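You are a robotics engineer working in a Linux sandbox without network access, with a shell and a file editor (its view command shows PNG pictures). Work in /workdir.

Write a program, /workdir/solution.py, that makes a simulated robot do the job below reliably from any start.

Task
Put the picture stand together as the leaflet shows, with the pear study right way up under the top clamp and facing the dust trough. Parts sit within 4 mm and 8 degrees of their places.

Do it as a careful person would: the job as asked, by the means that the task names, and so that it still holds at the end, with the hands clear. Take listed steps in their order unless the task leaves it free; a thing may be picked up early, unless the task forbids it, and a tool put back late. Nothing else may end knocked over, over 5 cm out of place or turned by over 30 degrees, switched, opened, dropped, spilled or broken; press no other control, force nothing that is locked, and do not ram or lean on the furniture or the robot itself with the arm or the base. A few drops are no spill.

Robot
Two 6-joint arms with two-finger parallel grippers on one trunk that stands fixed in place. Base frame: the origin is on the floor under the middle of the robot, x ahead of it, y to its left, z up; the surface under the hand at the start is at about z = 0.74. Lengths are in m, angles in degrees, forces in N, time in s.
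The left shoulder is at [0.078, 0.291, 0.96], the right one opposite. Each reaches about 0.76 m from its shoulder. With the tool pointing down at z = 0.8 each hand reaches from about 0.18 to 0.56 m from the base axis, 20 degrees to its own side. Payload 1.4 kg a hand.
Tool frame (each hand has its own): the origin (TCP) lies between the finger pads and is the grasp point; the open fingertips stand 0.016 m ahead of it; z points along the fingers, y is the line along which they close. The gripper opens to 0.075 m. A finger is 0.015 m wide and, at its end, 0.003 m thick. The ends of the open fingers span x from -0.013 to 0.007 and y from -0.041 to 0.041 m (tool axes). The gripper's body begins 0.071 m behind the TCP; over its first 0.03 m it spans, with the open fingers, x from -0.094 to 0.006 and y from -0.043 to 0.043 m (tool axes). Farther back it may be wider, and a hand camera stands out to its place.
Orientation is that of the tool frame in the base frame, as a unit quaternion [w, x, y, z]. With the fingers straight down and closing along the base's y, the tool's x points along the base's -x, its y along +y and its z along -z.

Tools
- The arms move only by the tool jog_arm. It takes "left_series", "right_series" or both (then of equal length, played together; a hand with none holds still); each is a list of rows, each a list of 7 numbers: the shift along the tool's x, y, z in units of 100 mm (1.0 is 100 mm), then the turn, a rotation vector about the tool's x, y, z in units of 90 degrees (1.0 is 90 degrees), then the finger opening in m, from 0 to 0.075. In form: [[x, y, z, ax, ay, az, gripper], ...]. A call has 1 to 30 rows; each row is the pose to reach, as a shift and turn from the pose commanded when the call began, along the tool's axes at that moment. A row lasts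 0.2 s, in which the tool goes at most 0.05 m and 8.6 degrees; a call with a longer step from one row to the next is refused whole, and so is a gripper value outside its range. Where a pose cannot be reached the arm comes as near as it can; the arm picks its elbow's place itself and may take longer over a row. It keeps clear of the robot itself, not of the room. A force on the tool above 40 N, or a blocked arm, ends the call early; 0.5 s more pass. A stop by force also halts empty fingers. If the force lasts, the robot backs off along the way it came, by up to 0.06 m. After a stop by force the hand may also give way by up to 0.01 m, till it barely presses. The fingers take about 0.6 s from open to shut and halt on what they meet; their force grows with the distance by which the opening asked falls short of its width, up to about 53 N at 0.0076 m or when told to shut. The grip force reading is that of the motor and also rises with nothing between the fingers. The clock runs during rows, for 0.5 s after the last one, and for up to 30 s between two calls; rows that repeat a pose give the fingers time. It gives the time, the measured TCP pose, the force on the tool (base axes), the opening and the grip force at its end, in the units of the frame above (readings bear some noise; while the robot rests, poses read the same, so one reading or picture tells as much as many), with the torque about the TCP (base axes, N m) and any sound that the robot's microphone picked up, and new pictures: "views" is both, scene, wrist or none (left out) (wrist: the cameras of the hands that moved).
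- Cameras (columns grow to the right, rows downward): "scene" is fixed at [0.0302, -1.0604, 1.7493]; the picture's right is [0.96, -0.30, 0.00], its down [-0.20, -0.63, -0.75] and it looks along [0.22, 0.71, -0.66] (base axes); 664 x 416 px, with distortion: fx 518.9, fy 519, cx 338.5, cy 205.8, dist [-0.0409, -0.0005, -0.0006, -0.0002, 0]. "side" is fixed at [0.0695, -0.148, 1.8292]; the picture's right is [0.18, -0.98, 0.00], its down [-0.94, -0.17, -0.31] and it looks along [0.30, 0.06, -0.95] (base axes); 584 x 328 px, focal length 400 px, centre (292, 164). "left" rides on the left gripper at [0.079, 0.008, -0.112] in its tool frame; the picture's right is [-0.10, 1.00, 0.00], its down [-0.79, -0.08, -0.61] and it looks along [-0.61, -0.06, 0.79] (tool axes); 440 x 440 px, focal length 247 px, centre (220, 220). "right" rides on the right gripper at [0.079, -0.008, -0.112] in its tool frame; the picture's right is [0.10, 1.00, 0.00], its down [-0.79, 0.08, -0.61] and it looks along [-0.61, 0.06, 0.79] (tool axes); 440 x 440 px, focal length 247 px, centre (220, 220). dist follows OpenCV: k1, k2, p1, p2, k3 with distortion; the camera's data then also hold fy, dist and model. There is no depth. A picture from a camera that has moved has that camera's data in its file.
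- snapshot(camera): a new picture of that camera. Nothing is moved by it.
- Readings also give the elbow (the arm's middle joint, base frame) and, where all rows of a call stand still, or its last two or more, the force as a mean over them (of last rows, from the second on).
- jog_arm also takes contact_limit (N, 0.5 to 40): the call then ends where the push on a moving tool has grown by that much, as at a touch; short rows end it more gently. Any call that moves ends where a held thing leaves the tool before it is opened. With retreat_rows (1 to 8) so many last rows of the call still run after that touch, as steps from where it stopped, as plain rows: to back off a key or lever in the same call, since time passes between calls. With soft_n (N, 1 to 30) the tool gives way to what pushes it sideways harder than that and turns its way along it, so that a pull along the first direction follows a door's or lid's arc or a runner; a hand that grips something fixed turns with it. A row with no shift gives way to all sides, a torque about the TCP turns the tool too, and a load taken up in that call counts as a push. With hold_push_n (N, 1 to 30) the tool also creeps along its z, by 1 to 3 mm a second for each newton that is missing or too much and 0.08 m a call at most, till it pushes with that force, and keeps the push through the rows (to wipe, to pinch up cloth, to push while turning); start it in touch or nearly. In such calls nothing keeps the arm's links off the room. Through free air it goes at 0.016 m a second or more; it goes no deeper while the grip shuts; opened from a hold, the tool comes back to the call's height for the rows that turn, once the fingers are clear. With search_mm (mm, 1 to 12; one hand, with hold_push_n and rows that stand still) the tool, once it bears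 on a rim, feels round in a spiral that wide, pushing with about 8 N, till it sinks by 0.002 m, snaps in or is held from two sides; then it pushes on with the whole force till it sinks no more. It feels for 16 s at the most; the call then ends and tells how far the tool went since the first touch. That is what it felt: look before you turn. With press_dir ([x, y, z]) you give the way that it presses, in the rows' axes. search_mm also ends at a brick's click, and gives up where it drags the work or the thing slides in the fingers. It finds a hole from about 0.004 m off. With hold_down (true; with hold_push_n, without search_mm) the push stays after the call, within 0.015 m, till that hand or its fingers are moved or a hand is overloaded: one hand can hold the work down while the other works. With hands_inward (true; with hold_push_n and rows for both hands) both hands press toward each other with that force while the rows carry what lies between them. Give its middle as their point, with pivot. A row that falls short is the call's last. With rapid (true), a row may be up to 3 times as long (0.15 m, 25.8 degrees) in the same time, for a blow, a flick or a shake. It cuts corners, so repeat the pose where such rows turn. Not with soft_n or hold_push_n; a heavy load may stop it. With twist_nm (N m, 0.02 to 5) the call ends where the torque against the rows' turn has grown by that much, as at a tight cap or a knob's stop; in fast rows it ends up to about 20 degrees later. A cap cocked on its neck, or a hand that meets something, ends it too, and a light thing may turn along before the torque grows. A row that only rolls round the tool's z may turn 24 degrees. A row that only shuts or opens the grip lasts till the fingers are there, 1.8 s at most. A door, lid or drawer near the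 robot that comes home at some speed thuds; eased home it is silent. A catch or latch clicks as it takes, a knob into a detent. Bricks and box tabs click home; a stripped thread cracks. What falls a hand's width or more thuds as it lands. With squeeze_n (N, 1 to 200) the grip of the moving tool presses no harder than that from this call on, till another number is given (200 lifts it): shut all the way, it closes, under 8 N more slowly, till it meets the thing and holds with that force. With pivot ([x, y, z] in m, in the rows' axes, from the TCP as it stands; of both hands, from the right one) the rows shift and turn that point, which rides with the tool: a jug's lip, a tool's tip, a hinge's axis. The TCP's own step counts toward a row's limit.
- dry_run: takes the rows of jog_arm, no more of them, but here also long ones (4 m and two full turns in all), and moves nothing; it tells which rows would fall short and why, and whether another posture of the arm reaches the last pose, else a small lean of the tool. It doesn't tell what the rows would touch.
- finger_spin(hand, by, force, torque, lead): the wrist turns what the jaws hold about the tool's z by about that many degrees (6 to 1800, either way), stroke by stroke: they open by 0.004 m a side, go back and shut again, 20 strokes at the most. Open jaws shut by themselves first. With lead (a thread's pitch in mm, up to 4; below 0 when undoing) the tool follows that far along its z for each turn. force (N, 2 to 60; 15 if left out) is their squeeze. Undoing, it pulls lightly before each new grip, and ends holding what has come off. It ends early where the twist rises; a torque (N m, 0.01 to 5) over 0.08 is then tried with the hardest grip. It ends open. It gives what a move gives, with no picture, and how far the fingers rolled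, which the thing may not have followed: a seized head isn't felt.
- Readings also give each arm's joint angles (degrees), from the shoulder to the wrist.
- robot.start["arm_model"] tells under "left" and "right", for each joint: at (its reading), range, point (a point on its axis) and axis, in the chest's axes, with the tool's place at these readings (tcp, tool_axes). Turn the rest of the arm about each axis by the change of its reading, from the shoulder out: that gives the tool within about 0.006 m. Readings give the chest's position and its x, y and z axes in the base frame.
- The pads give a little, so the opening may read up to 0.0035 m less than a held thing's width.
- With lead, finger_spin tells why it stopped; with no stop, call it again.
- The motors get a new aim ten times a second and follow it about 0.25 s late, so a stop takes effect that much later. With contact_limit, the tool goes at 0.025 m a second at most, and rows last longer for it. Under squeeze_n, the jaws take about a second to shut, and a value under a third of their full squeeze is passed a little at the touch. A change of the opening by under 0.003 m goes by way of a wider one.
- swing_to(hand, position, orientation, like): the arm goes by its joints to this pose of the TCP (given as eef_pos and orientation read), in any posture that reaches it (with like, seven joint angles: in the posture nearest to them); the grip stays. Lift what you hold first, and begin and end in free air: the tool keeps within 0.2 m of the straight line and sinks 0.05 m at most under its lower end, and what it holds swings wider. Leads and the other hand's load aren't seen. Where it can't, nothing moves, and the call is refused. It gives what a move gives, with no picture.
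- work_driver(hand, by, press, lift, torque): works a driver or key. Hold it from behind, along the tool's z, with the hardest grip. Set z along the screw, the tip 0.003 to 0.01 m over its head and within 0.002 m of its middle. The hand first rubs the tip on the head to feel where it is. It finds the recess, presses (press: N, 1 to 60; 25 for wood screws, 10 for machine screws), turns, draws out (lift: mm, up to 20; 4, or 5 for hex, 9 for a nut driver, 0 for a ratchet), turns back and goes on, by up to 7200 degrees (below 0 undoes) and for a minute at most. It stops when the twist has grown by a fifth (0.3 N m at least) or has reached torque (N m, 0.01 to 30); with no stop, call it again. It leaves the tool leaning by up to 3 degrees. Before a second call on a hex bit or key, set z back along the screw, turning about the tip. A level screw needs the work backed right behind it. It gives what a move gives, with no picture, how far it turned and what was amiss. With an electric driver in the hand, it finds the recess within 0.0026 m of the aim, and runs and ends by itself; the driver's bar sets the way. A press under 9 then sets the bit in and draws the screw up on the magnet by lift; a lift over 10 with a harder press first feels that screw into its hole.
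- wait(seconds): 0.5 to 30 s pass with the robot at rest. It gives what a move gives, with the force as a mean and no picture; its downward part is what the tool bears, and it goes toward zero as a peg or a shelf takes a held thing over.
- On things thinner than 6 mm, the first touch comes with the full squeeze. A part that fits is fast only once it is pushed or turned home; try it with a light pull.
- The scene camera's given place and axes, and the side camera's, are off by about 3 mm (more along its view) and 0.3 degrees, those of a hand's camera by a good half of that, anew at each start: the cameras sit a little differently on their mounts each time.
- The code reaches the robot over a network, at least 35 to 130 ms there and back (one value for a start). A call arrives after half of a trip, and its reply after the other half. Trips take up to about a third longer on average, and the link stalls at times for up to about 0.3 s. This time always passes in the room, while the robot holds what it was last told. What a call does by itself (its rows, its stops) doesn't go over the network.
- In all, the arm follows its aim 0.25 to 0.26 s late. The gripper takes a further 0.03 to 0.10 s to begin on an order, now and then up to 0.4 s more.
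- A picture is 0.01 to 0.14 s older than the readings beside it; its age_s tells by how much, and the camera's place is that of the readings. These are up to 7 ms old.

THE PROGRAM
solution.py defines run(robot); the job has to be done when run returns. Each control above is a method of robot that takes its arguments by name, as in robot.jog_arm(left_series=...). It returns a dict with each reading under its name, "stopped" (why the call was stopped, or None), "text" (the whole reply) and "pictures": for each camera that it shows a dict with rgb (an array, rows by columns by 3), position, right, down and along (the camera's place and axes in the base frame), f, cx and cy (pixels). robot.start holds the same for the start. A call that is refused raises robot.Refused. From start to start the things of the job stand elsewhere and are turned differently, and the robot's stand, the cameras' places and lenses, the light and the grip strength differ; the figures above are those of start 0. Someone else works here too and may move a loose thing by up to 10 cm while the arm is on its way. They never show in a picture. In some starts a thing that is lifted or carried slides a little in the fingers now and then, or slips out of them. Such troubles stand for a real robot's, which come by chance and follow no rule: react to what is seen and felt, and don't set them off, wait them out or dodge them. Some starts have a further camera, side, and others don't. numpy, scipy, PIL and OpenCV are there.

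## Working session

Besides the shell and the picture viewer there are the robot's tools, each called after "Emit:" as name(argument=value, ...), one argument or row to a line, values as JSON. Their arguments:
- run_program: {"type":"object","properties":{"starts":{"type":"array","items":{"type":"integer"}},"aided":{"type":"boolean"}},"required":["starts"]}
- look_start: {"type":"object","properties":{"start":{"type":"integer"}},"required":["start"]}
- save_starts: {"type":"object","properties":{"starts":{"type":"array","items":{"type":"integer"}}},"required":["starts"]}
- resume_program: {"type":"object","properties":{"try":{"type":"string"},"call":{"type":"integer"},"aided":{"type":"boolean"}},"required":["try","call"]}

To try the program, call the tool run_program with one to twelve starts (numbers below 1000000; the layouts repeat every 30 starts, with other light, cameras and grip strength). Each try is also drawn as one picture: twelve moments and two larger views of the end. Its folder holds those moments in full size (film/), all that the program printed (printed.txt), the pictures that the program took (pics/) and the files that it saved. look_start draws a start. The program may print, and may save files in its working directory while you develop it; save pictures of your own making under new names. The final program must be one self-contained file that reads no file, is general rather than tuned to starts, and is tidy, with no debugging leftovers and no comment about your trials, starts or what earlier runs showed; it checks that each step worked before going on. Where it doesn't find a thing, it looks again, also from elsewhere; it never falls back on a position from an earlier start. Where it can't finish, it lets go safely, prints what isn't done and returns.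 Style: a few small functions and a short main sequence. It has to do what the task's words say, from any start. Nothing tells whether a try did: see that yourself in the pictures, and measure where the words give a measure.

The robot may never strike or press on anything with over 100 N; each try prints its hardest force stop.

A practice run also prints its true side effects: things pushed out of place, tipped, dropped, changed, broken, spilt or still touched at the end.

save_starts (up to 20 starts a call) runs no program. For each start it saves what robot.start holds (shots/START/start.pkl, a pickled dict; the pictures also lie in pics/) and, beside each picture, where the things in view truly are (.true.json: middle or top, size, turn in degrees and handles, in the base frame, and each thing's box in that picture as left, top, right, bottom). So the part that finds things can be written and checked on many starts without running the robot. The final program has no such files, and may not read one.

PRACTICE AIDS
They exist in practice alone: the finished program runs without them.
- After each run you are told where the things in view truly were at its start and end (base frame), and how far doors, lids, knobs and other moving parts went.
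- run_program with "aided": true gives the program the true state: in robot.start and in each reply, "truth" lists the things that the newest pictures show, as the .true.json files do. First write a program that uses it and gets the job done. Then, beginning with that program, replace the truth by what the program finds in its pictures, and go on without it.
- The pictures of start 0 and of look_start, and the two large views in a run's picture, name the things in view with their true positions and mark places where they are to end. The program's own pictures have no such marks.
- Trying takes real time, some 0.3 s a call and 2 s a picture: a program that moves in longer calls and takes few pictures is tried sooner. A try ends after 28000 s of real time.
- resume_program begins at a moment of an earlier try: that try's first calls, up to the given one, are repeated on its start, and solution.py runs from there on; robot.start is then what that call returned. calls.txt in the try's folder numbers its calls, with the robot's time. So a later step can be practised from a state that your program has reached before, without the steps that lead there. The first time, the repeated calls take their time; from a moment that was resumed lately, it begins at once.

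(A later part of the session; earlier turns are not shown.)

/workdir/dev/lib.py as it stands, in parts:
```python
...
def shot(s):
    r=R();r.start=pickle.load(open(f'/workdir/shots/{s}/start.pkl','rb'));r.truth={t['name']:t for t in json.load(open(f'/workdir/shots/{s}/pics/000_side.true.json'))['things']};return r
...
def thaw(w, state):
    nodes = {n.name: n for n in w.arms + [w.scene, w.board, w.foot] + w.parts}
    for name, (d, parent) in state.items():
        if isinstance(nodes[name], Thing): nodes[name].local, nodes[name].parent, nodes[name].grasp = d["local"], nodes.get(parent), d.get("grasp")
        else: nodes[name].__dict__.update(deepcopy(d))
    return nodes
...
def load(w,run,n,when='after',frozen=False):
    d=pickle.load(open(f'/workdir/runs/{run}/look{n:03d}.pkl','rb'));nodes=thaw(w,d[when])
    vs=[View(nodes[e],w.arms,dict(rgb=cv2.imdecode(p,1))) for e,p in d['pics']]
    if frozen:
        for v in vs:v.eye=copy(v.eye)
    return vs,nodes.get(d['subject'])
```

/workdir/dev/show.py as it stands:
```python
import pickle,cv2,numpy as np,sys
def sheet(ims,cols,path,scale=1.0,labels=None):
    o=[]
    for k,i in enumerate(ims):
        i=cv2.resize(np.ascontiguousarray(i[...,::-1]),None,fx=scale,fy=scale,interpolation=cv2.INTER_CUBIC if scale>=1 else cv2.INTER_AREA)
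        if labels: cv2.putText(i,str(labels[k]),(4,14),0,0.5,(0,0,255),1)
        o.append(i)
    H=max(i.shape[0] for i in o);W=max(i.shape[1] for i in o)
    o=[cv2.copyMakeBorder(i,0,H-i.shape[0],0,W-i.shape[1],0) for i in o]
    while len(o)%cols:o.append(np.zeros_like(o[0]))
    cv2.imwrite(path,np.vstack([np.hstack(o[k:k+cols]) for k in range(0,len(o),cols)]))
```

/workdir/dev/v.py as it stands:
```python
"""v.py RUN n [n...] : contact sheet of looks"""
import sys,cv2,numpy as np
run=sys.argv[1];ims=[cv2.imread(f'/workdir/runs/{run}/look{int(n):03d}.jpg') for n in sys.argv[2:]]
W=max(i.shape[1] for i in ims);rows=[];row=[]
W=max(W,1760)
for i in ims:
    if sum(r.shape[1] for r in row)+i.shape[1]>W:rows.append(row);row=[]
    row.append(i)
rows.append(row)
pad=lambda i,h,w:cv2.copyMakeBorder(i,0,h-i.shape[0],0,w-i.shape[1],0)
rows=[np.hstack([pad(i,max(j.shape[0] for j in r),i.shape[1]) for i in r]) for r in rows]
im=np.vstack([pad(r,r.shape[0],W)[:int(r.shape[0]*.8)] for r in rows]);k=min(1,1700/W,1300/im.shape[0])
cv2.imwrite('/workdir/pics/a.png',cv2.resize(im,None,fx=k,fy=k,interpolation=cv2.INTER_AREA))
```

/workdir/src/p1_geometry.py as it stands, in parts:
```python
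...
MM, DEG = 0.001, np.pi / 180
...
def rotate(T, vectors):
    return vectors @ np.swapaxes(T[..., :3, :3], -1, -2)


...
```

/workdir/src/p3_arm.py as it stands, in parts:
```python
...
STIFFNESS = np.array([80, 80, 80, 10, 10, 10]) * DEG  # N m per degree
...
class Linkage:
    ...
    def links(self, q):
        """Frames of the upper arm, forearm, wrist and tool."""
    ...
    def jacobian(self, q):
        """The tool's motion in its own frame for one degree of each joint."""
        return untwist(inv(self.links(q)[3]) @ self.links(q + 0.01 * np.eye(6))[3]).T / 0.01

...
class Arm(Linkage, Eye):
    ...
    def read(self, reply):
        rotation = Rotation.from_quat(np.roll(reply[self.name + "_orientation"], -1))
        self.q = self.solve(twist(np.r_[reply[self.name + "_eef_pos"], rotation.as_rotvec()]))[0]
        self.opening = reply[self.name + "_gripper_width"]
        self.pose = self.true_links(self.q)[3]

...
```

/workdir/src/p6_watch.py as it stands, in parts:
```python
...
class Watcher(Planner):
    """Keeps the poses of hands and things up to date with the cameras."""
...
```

View /workdir/runs/014_start3/film.png

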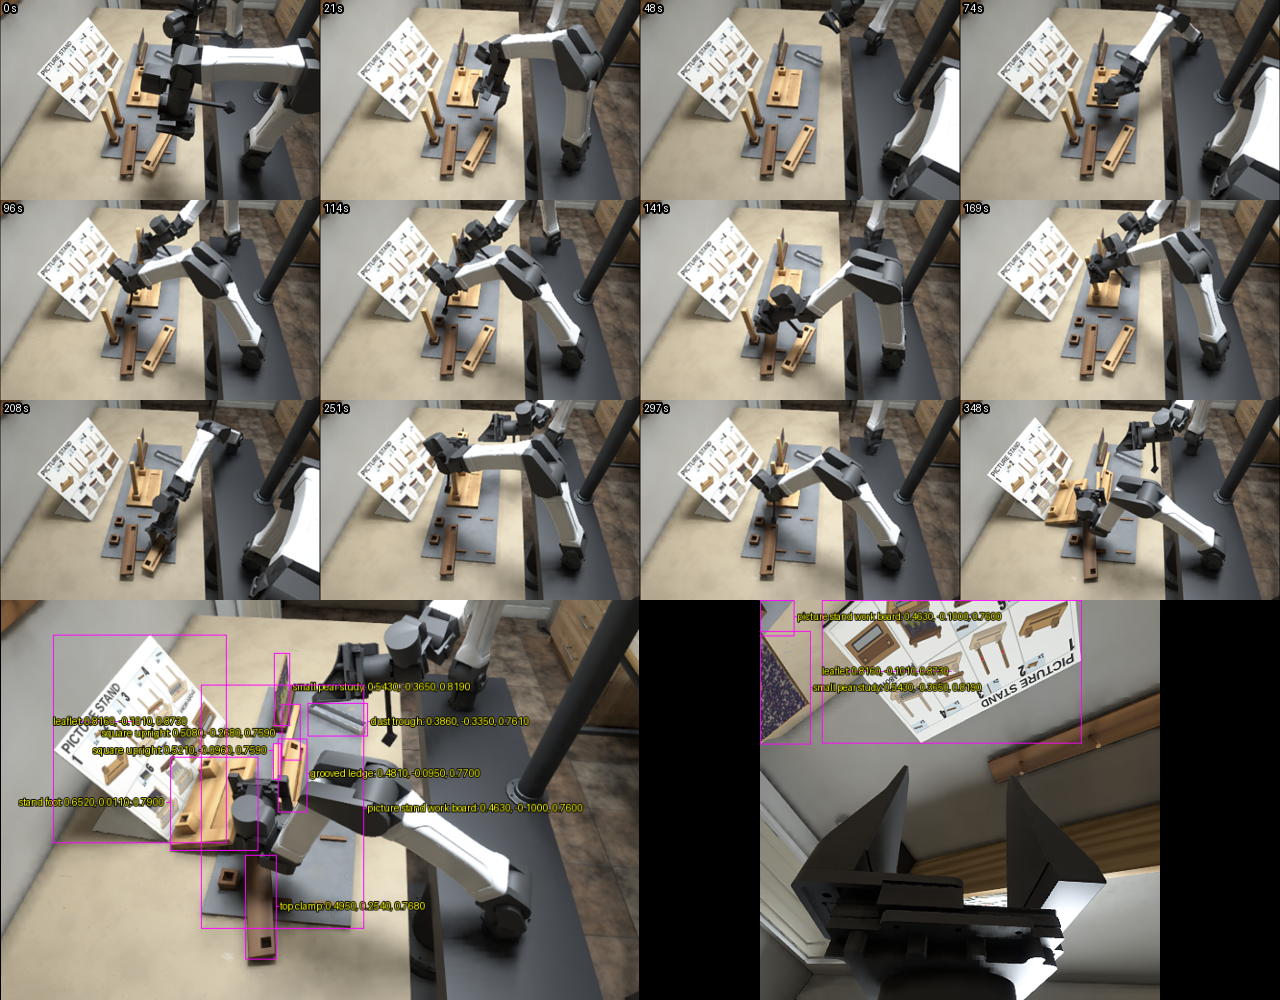

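```bash
cd /workdir && ./py dev/v.py 014_start3 21 22; X=zzz dev/l 014_start3 128 158 | grep -E "orient|match|before"; dev/l 014_start29 128 177 | grep -v look\ [0-9]
```

```text
[128 249s] orient left [0.47 0.47 0.46 0.52] [-0.4 -1.8 -0.2  1.0 -0.6  0.0]
[128 249s] orient right [0.67 0.68 0.66 0.67] [ 1.1 -1.0 -0.6 -0.2  0.3 -0.3]
[128 249s] match [(41, 0.58), (56, 0.64), (39, 0.58), (66, 0.67), (72, 0.69)]
[132 254s] before look [-3.1  0.2  3.6 -3.3  0.2  4.7]
[135 255s] orient left [0.61 0.61 0.61 0.61] [ 1.6  0.5 -0.7 -0.1  0.2 -0.2]
[135 255s] orient right [0.71] [-0.1 -1.0 -0.9 -0.2  0.0  0.0]
[135 255s] match [(62, 0.77), (70, 0.82), (70, 0.82), (72, 0.83), (72, 0.83)]
[145 272s] orient left [0.73] [ 1.3  1.1 -0.2  0.3 -0.1  0.1]
[145 272s] orient right [0.68] [-0.6 -1.3 -0.1 -0.2 -0.1  0.2]
[145 272s] match [(62, 0.65), (88, 0.74), (68, 0.68), (104, 0.79), (104, 0.79)]
[153 283s] orient left [0.69] [ 0.1 -0.8  1.2 -0.1  0.0  0.1]
[153 283s] orient right [0.64 0.64 0.63 0.64] [ 1.0  2.1 -0.3  0.2  0.2 -0.2]
[153 283s] match [(7, 0.6), (-1, 0.42), (-1, 0.42), (5, 0.57), (23, 0.6)]
[158 293s] orient left [0.71] [-0.2 -0.3 -0.3 -0.1 -0.0 -0.1]
[158 293s] match [(85, 0.83), (30, 0.59), (91, 0.86), (91, 0.88), (91, 0.87)]
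[128 237s] ========= ledge state 128 real 328
[128 237s] placing cost 3.5454
[133 247s] in hand [-3.3  0.1  0.7 -0.1 -1.7  0.1] 0.0497
[140 254s] in hand [-4.6 15.4  3.6  0.1 -0.9 -1.7] 0.0497
[140 254s] after look [15.2  7.8 -8.4  8.0  7.4 -0.3]
[145 260s] touch [4.7 2.1 0.1 1.5 2.1 1.4]
[146 266s] swept [ 4.6  3.2 -3.5  2.6  3.1 -1.3]
[147 269s] righted [ 3.1  3.3 -3.3  0.9  3.3 -2.1]
[150 270s] in hand [-6.9  7.8  6.2 -1.0 -0.2 -0.9] 0.0498
[150 270s] seen [-1.5  1.3 -6.6 -3.9  1.1 -2.2] [ 1.5 -1.2  0.8]
[158 279s] in hand [-4.6 12.5  4.8  0.4 -0.1 -2.5] 0.0497
[158 279s] after look [-11.0  -4.2   6.7  -5.7  -4.2   5.9]
[163 285s] touch [-1.3  1.5 -1.7 -1.7  1.5 -0.9]
[164 291s] swept [ 2.2 -0.5 -3.3  2.2 -0.5 -2.9]
[165 294s] righted [-4.7  0.3 -4.0 -3.0  0.4 -5.6]
[168 295s] in hand [-5.8  7.8  4.6 -0.8 -0.5 -1.0] 0.0496
[168 295s] seen [-7.3  1.5 -4.0 -6.6  1.6 -3.7] [ 0.1 -1.0 -0.2]
[171 306s] down [-11.1   0.4  -2.8  -8.8   0.5  -2.6] short -1.0092
[177 310s] ========= ledge state 177 real 473
```

View /workdir/pics/a.png

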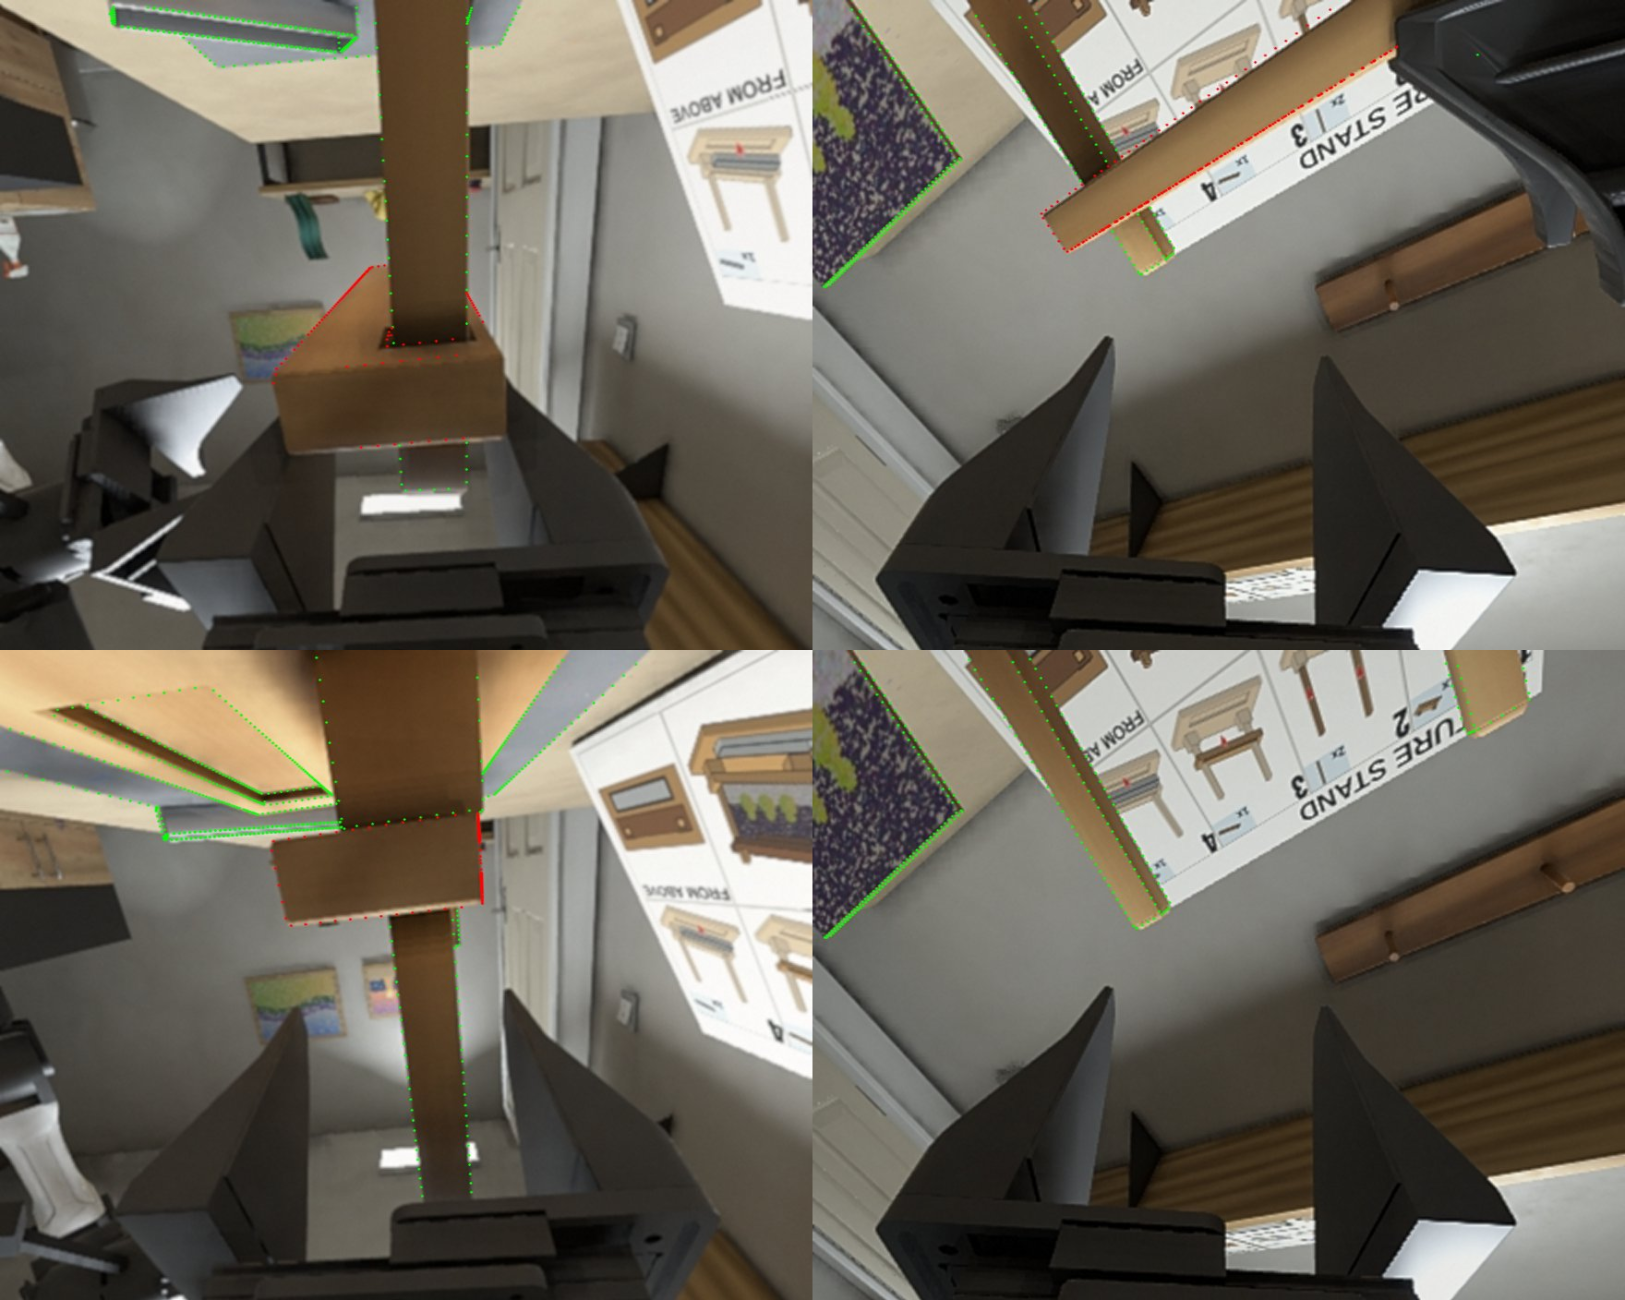

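```bash
cd /workdir && grep -E "look [0-9]" runs/014_start29/log.txt | sed -n 17,24p; grep plan_ runs/014_start29/log.txt | tail -2;  X=zzz dev/l 014_start29 128 150 | grep -E "orient|match|before"; ./py dev/v.py 014_start29 19 20;  dev/l 014_start10 107 177 | grep -v look\ [0-9]
```

```text
[108 201s] look 17 ['right'] ('ledge', [0.82])
[119 221s] look 18 ['left'] ('ledge', [0.67])
[133 247s] look 19 ['left', 'right'] ('ledge', [0.5, 0.6])
[140 254s] look 20 ['left', 'right'] ('ledge', [0.32, 0.91])
[150 270s] look 21 ['left', 'right'] ('ledge', [0.39, 0.85])
[158 279s] look 22 ['left', 'right'] ('ledge', [0.31, 0.9])
[168 295s] look 23 ['left', 'right'] ('ledge', [0.38, 0.88])
[177 310s] look 24 ['left', 'right'] ('ledge', [0.4, 0.0])
[101 181s] plan_pick ledge [(9.0, 'left', 'pad[0, 95, 7] z[0.0, -0.71, -0.71] x[-0.0, 0.71, -0.71]'), (7.8, 'right', 'pad[0, 0, 7] z[-0.0, 0.5, -0.87] x[0.0, -0.87, -0.5]')]
[114 209s] plan_handover ledge 6.0 pad[0, 95, 7] z[0.0, -0.87, -0.5] x[-0.0, 0.5, -0.87]
[133 247s] orient left [0.68 0.68 0.67 0.68] [ 3.5  3.0 -1.6  0.3  0.2 -0.5]
[133 247s] orient right [0.51 0.51 0.52 0.52] [-1.0  2.5  0.6 -0.2 -0.5 -0.3]
[133 247s] match [(31, 0.58), (36, 0.6), (36, 0.6), (40, 0.62), (38, 0.62)]
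[137 253s] before look [-1.5  7.6 -4.6 -4.7  7.5  0.8]
[140 254s] orient left [0.69] [ 0.9 -2.0 -0.6 -0.1  0.3 -0.6]
[140 254s] orient right [0.38 0.38 0.37 0.38] [ 0.0 -1.8 -0.2  0.0  0.0  0.0]
[140 254s] match [(49, 0.61), (71, 0.68), (72, 0.68), (121, 0.84), (118, 0.83)]
[150 270s] orient left [0.55 0.55 0.55 0.48] [ 2.0  2.2 -1.5 -0.2  0.2 -0.5]
[150 270s] orient right [0.37 0.38 0.37 0.37] [-0.2  0.1  0.6  0.1 -0.1  0.0]
[150 270s] match [(93, 0.75), (91, 0.74), (91, 0.74), (117, 0.81), (117, 0.81)]
[107 210s] ========= ledge state 107 real 283
[107 210s] placing cost inf
[107 210s] plan_handover ledge 5.1 pad[0, 95, 7] z[0.0, -0.87, -0.5] x[-0.0, 0.5, -0.87]
[120 231s] grasp error [-3.5  1.7 -3.6 -0.8 -0.4  0.4]
[121 233s] closed 0.0499 [-2.9  1.1 -3.9 -0.6 -0.5  0.3]
[126 244s] ========= ledge state 126 real 338
[126 244s] placing cost 3.5962
[131 255s] in hand [ 2.3  0.0  1.2  0.0  2.2 -0.2] 0.0499
[138 262s] in hand [-0.3  7.0  8.4 -0.0  0.2 -3.0] 0.0493
[138 262s] after look [ 6.0 -7.1  2.2  2.3 -7.1 -1.7]
[143 268s] touch [-4.4  1.1 -1.1 -4.6  1.1 -0.3]
[144 274s] swept [ 5.9  3.3 -2.7  4.2  3.2 -0.9]
[145 278s] righted [-0.7  4.4 -4.2 -2.1  4.4 -2.6]
[148 279s] in hand [-0.4  1.5  7.1 -1.6 -0.0 -1.4] 0.0493
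[148 279s] seen [-5.8  4.1  0.4 -8.2  4.1  1.0] [ 0.2 -1.3  0.8]
[156 286s] in hand [ 0.2  9.2  7.8  0.4 -0.3 -2.2] 0.0493
[156 286s] after look [0.2 0.7 2.7 3.3 0.7 4.3]
[159 291s] touch [-2.4 -0.4  2.5 -2.9 -0.4  1.3]
[160 297s] swept [ 7.7  3.5 -0.6  5.2  3.5  0.1]
[161 300s] righted [-1.8  2.8 -2.3 -3.2  2.8 -1.4]
[164 301s] in hand [-1.1  1.9  8.2 -1.2 -0.2 -1.3] 0.0493
[164 301s] seen [ -7.0   1.5   0.6 -10.7   1.4   1.7] [ 0.4 -0.9  1.2]
[172 309s] in hand [-0.7  8.6  8.1  0.3 -0.1 -1.5] 0.0493
[172 309s] after look [1.8 0.3 6.7 4.4 0.3 7.4]
[176 314s] touch [-1.1 -0.9  3.7 -1.1 -0.9  1.9]
[177 320s] swept [ 2.6  1.8 -0.6  1.9  1.8  0.1]
```

View /workdir/pics/a.png

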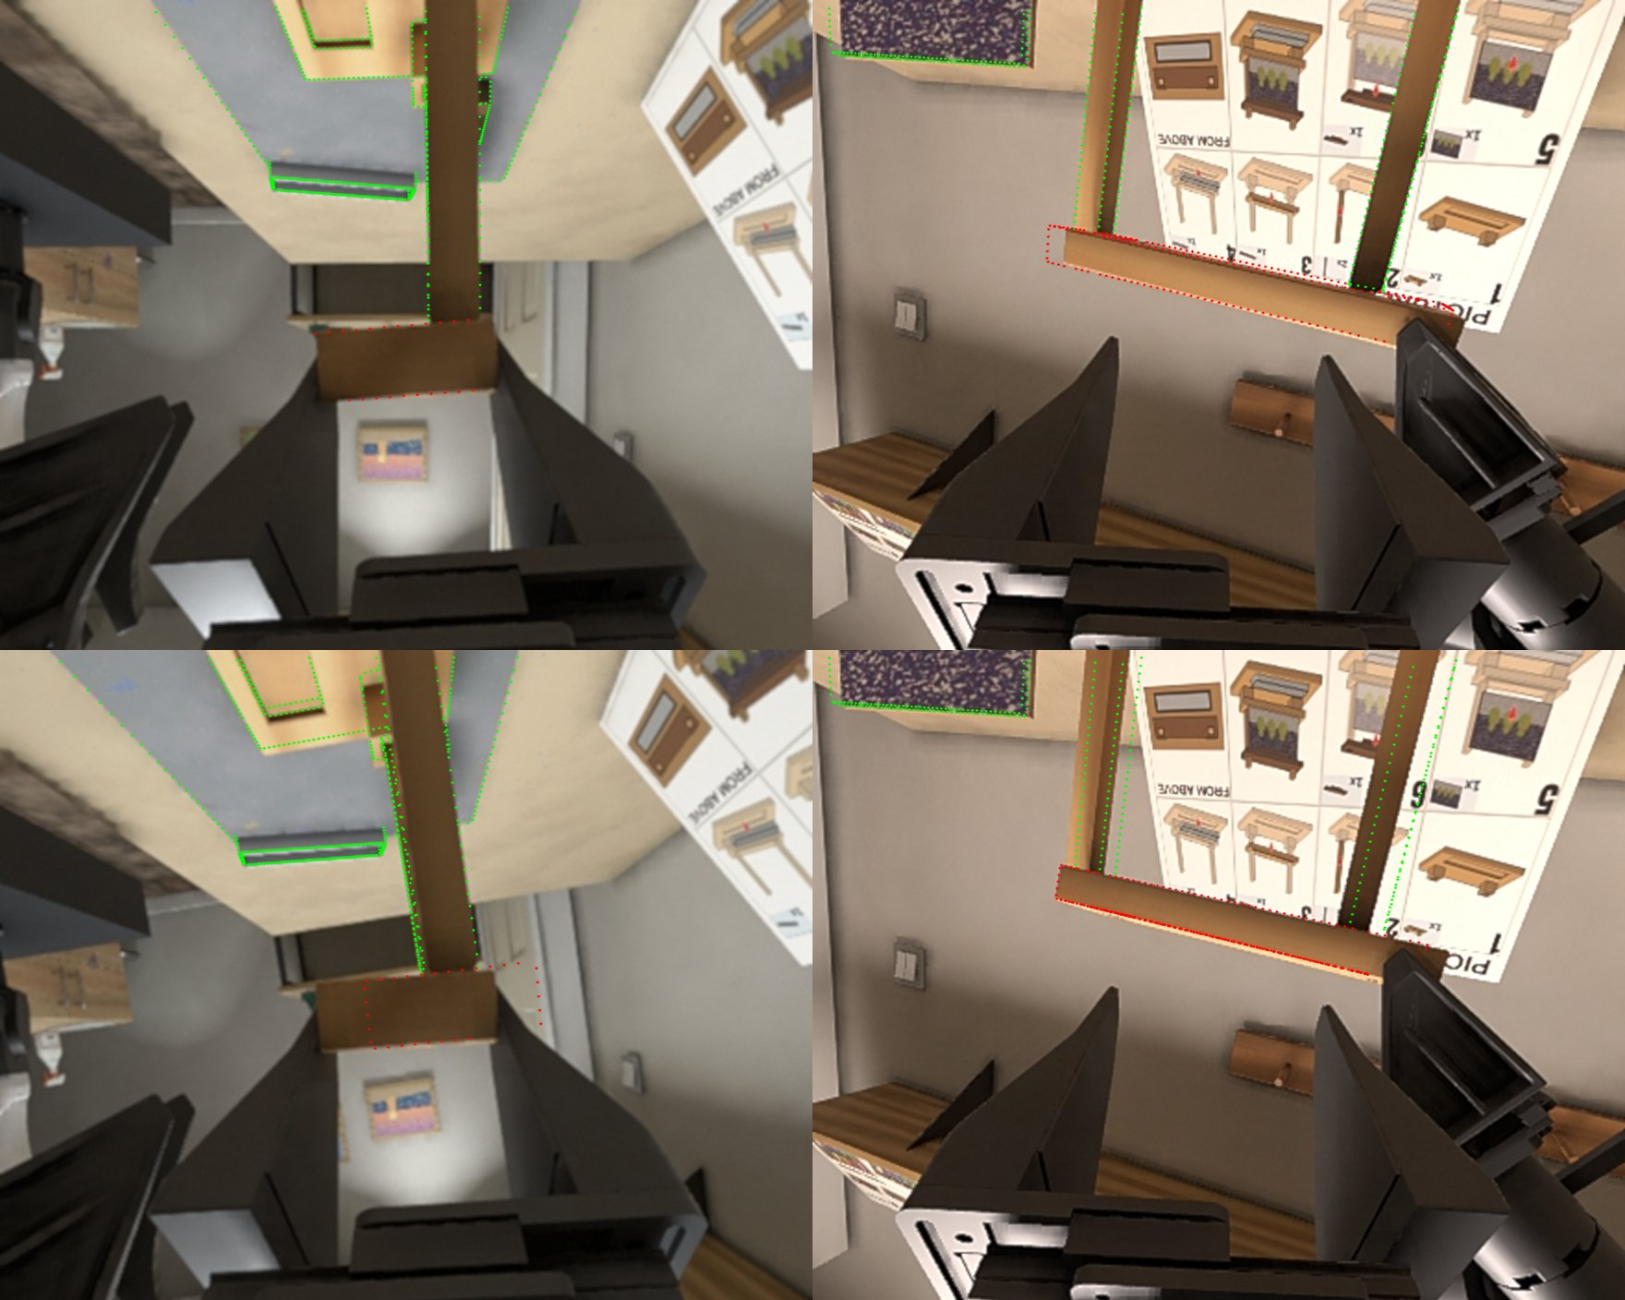

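```bash
cd /workdir && dev/l 014_start16 132 215 | grep -v look\ [0-9]; cat > dev/t21.py <<'E'
exec(open('dev/lib.py').read())
for run in sys.argv[1:]:
    run=os.path.basename(run);s=int(run.split('start')[1]);w=Watcher(shot(s%30));M=pickle.load(open(f'runs/{run}/moves.pkl','rb'))
    S=sorted(int(f.split('state')[1][:-4]) for f in glob.glob(f'runs/{run}/state*.pkl'))
    for n in S:
        thaw(w,pickle.load(open(f'runs/{run}/state{n}.pkl','rb'))[1])
        for p in w.parts:
            if p.held:
                a=p.parent;c=p.local[:3,3];o=[]
                for k,name,aim,q,f,op in [m for m in M if m[1]==a.name and n<=m[0]<=n+2]:
                    J=a.jacobian(q).T/DEG;lev=rotate(a.links(q)[3],J[:,:3]+np.cross(J[:,3:],c))[:,2]/STIFFNESS
                    o.append(f'd{(aim-q).round(1)} perN{lev.round(1)}')
                print(s,p.name,o[-1])
    for a in w.arms:print('   sag',a.errors[1].round(1),'+-',np.sqrt(np.diag(a.doubt))[6:12].round(1))
E
./py dev/t21.py runs/014*
```

```text
[132 260s] ========= ledge state 132 real 345
[132 260s] placing cost 3.5462
[138 272s] in hand [ 3.2  1.0 -7.9 -2.5 -2.6  3.3] 0.0497
[145 279s] in hand [ 3.1  0.4 -7.9  0.0 -2.8 -0.1] 0.0496
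[145 279s] after look [-4.3  2.6  5.5 -4.7  2.6  7.4]
[149 285s] touch [-3.9  0.6 -1.9 -3.2  0.6 -1.8]
[150 291s] swept [  3.4   3.7 -15.8   1.1   3.6 -11.1]
[151 294s] righted [ -1.0   3.6 -37.5  -2.3   3.6 -34.0]
[154 295s] in hand [ 7.0  9.6 -9.1  0.5 -3.2 -2.6] 0.0496
[154 295s] seen [  9.5   6.4 -37.6   5.3   6.4 -35.5] [0.7 3.3 1.4]
[156 304s] down [  7.0  -7.8 167.0  14.6 -14.1 121.4] short 0.6242
[162 310s] seated [ 0.2  0.4  0.5 -0.3 -0.6 -0.4] foot [20.6 -0.7 -1.1  0.2  0.5  0.1]
[162 310s] ========= dust trough state 162 real 434
[162 310s] plan_pick dust trough [(9.0, 'left', 'pad[19, -35, 8] z[-0.0, 0.71, -0.71] x[0.0, -0.71, -0.71]'), (3.2, 'right', 'pad[19, 0, 8] z[0.0, -0.
[174 336s] grasp error [-0.1 -1.2  0.1  0.3 -0.3 -0.0]
[175 337s] closed 0.0021 [-0.5 -1.5  0.0  0.4 -0.2 -0.2]
[176 340s] ========= dust trough state 176 real 465
[176 340s] placing cost 2.5278
[181 351s] in hand [-0.7  2.8 -1.0  0.2  0.6 -0.1] 0.0021
[188 358s] in hand [ 0.6  2.7 -1.2  0.2  1.0  0.1] 0.0021
[188 358s] after look [ 2.9 -1.7  9.3  2.1 -1.7 10.5]
[190 362s] touch [ 3.9 -1.0  0.3  3.0 -1.0  0.7]
[191 367s] swept [-1.3 -0.3 -2.3 -1.9 -0.3 -1.7]
[192 371s] righted [-0.2 -1.7 -4.9 -1.4 -1.7 -2.7]
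[195 372s] in hand [ 0.0  2.6 -0.9  0.2  1.1  0.1] 0.0021
[195 372s] seen [-0.8  0.5 -4.1 -1.2  0.5 -2.0] [ 0.7  0.2 -0.1]
[202 379s] in hand [-0.0  2.4 -0.3 -0.1  0.9  0.1] 0.0021
[202 379s] after look [2.5 0.4 8.0 3.7 0.4 8.1]
[206 385s] touch [3.2 0.4 1.8 3.3 0.4 1.6]
[207 390s] swept [-1.1 -0.0 -3.0 -1.4 -0.0 -2.0]
[208 394s] righted [-1.3  0.2 -4.7 -1.4  0.2 -3.7]
[211 395s] in hand [-0.6  2.6 -0.6  0.2  1.1  0.1] 0.0021
[211 395s] seen [-0.5  1.1 -3.6 -0.8  1.1 -1.8] [ 0.6  0.6 -0.1]
10 right upright d[-0.5 -0.8  0.5  0.5 -0.9 -0.7] perN[ 0.  -0.3 -0.3 -1.2 -0.   0. ]
10 left upright d[-0.3  0.9 -0.8 -0.9 -1.1 -0.6] perN[ 0.  -0.4 -0.3 -0.8 -0.4  0. ]
10 ledge d[ 0.5 -0.9 -1.9  0.1  1.2 -0.7] perN[ 0.  -0.3 -0.3 -0.8  0.3 -0.2]
10 ledge d[ 0.5  1.3 -2.2  0.2 -1.9  0.2] perN[ 0.  -0.5 -0.3 -1.1 -0.7  0. ]
   sag [ 0.   0.1  0.3 -6.4  0.4  0. ] +- [1.  0.8 0.9 3.4 6.4 1. ]
   sag [ 0.  -0.  -0.  -7.6  2.9  0. ] +- [1.  0.8 0.9 3.6 6.5 1. ]
16 right upright d[ 0.4  1.6 -2.2  1.  -0.3  0.5] perN[ 0.  -0.4 -0.3 -0.6  0.4 -0. ]
16 left upright d[-0.1  0.8 -0.9  0.2  0.6  0.3] perN[ 0.  -0.3 -0.3 -0.8  0.3 -0. ]
16 ledge d[-0.2 -0.9 -1.3 -1.2 -0.6 -0.9] perN[ 0.  -0.3 -0.3 -1.1 -0.2 -0.2]
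16 ledge d[-0.3  0.3 -0.6 -1.1 -2.6  0.3] perN[ 0.  -0.3 -0.2 -0.5 -1.1  0. ]
16 dust trough d[ 0.5  0.8 -0.8 -0.7 -0.7 -0.6] perN[ 0.  -0.3 -0.2 -0.2  0.  -0. ]
   sag [ 0.  -0.8 -0.2  2.9  3.3  0. ] +- [1.  0.8 0.9 3.4 6.  1. ]
   sag [ 0.  -0.2  0.2 -5.6 -0.2  0. ] +- [1.  0.9 0.9 4.8 5.7 1. ]
29 right upright d[-0.6 -1.   0.8 -2.2 -0.8 -0.8] perN[ 0.  -0.3 -0.3 -1.1  0.1  0. ]
29 left upright d[-0.1  0.8 -1.2  1.   1.1 -0.3] perN[-0.  -0.4 -0.3 -0.8  0.4  0. ]
29 ledge d[-0.4 -1.2 -1.4  0.1 -1.1 -0.6] perN[ 0.  -0.3 -0.3 -0.9 -0.2 -0.1]
29 ledge d[ 1.   1.3 -0.6 -5.8 -1.7  1.1] perN[-0.  -0.4 -0.3 -0.9 -0.8  0. ]
   sag [ 0.  -0.1 -0.3 -6.9  0.9  0. ] +- [1.  0.8 0.9 3.1 6.1 1. ]
   sag [ 0.  -0.6 -0.3 -3.8  1.7  0. ] +- [1.  0.8 0.9 3.9 6.  1. ]
3 right upright d[-0.2 -1.3  0.8 -2.2 -0.2 -0.7] perN[ 0.  -0.3 -0.3 -1.   0.1 -0. ]
3 left upright d[ 0.1  1.   0.5 -1.4  1.2  0.3] perN[-0.  -0.4 -0.3 -0.8  0.3 -0. ]
3 ledge d[-0.2 -1.5  0.6 -0.2 -1.1 -0.8] perN[-0.  -0.3 -0.3 -0.9 -0.3 -0.1]
3 ledge d[-0.7  0.8 -1.9 -3.2 -0.2  0.3] perN[ 0.  -0.4 -0.3 -0.7 -0.8  0. ]
3 ledge d[ 0.4  0.6 -0.7 -0.5 -2.2  0.6] perN[-0.  -0.4 -0.2 -0.6 -1.1  0. ]
   sag [ 0.  -0.3 -0.5 -3.2 -0.1  0. ] +- [1.  0.8 1.  3.9 5.9 1. ]
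   sag [ 0.  -1.  -0.3 -0.1  2.1  0. ] +- [1.  0.8 0.9 4.5 6.4 1. ]
```

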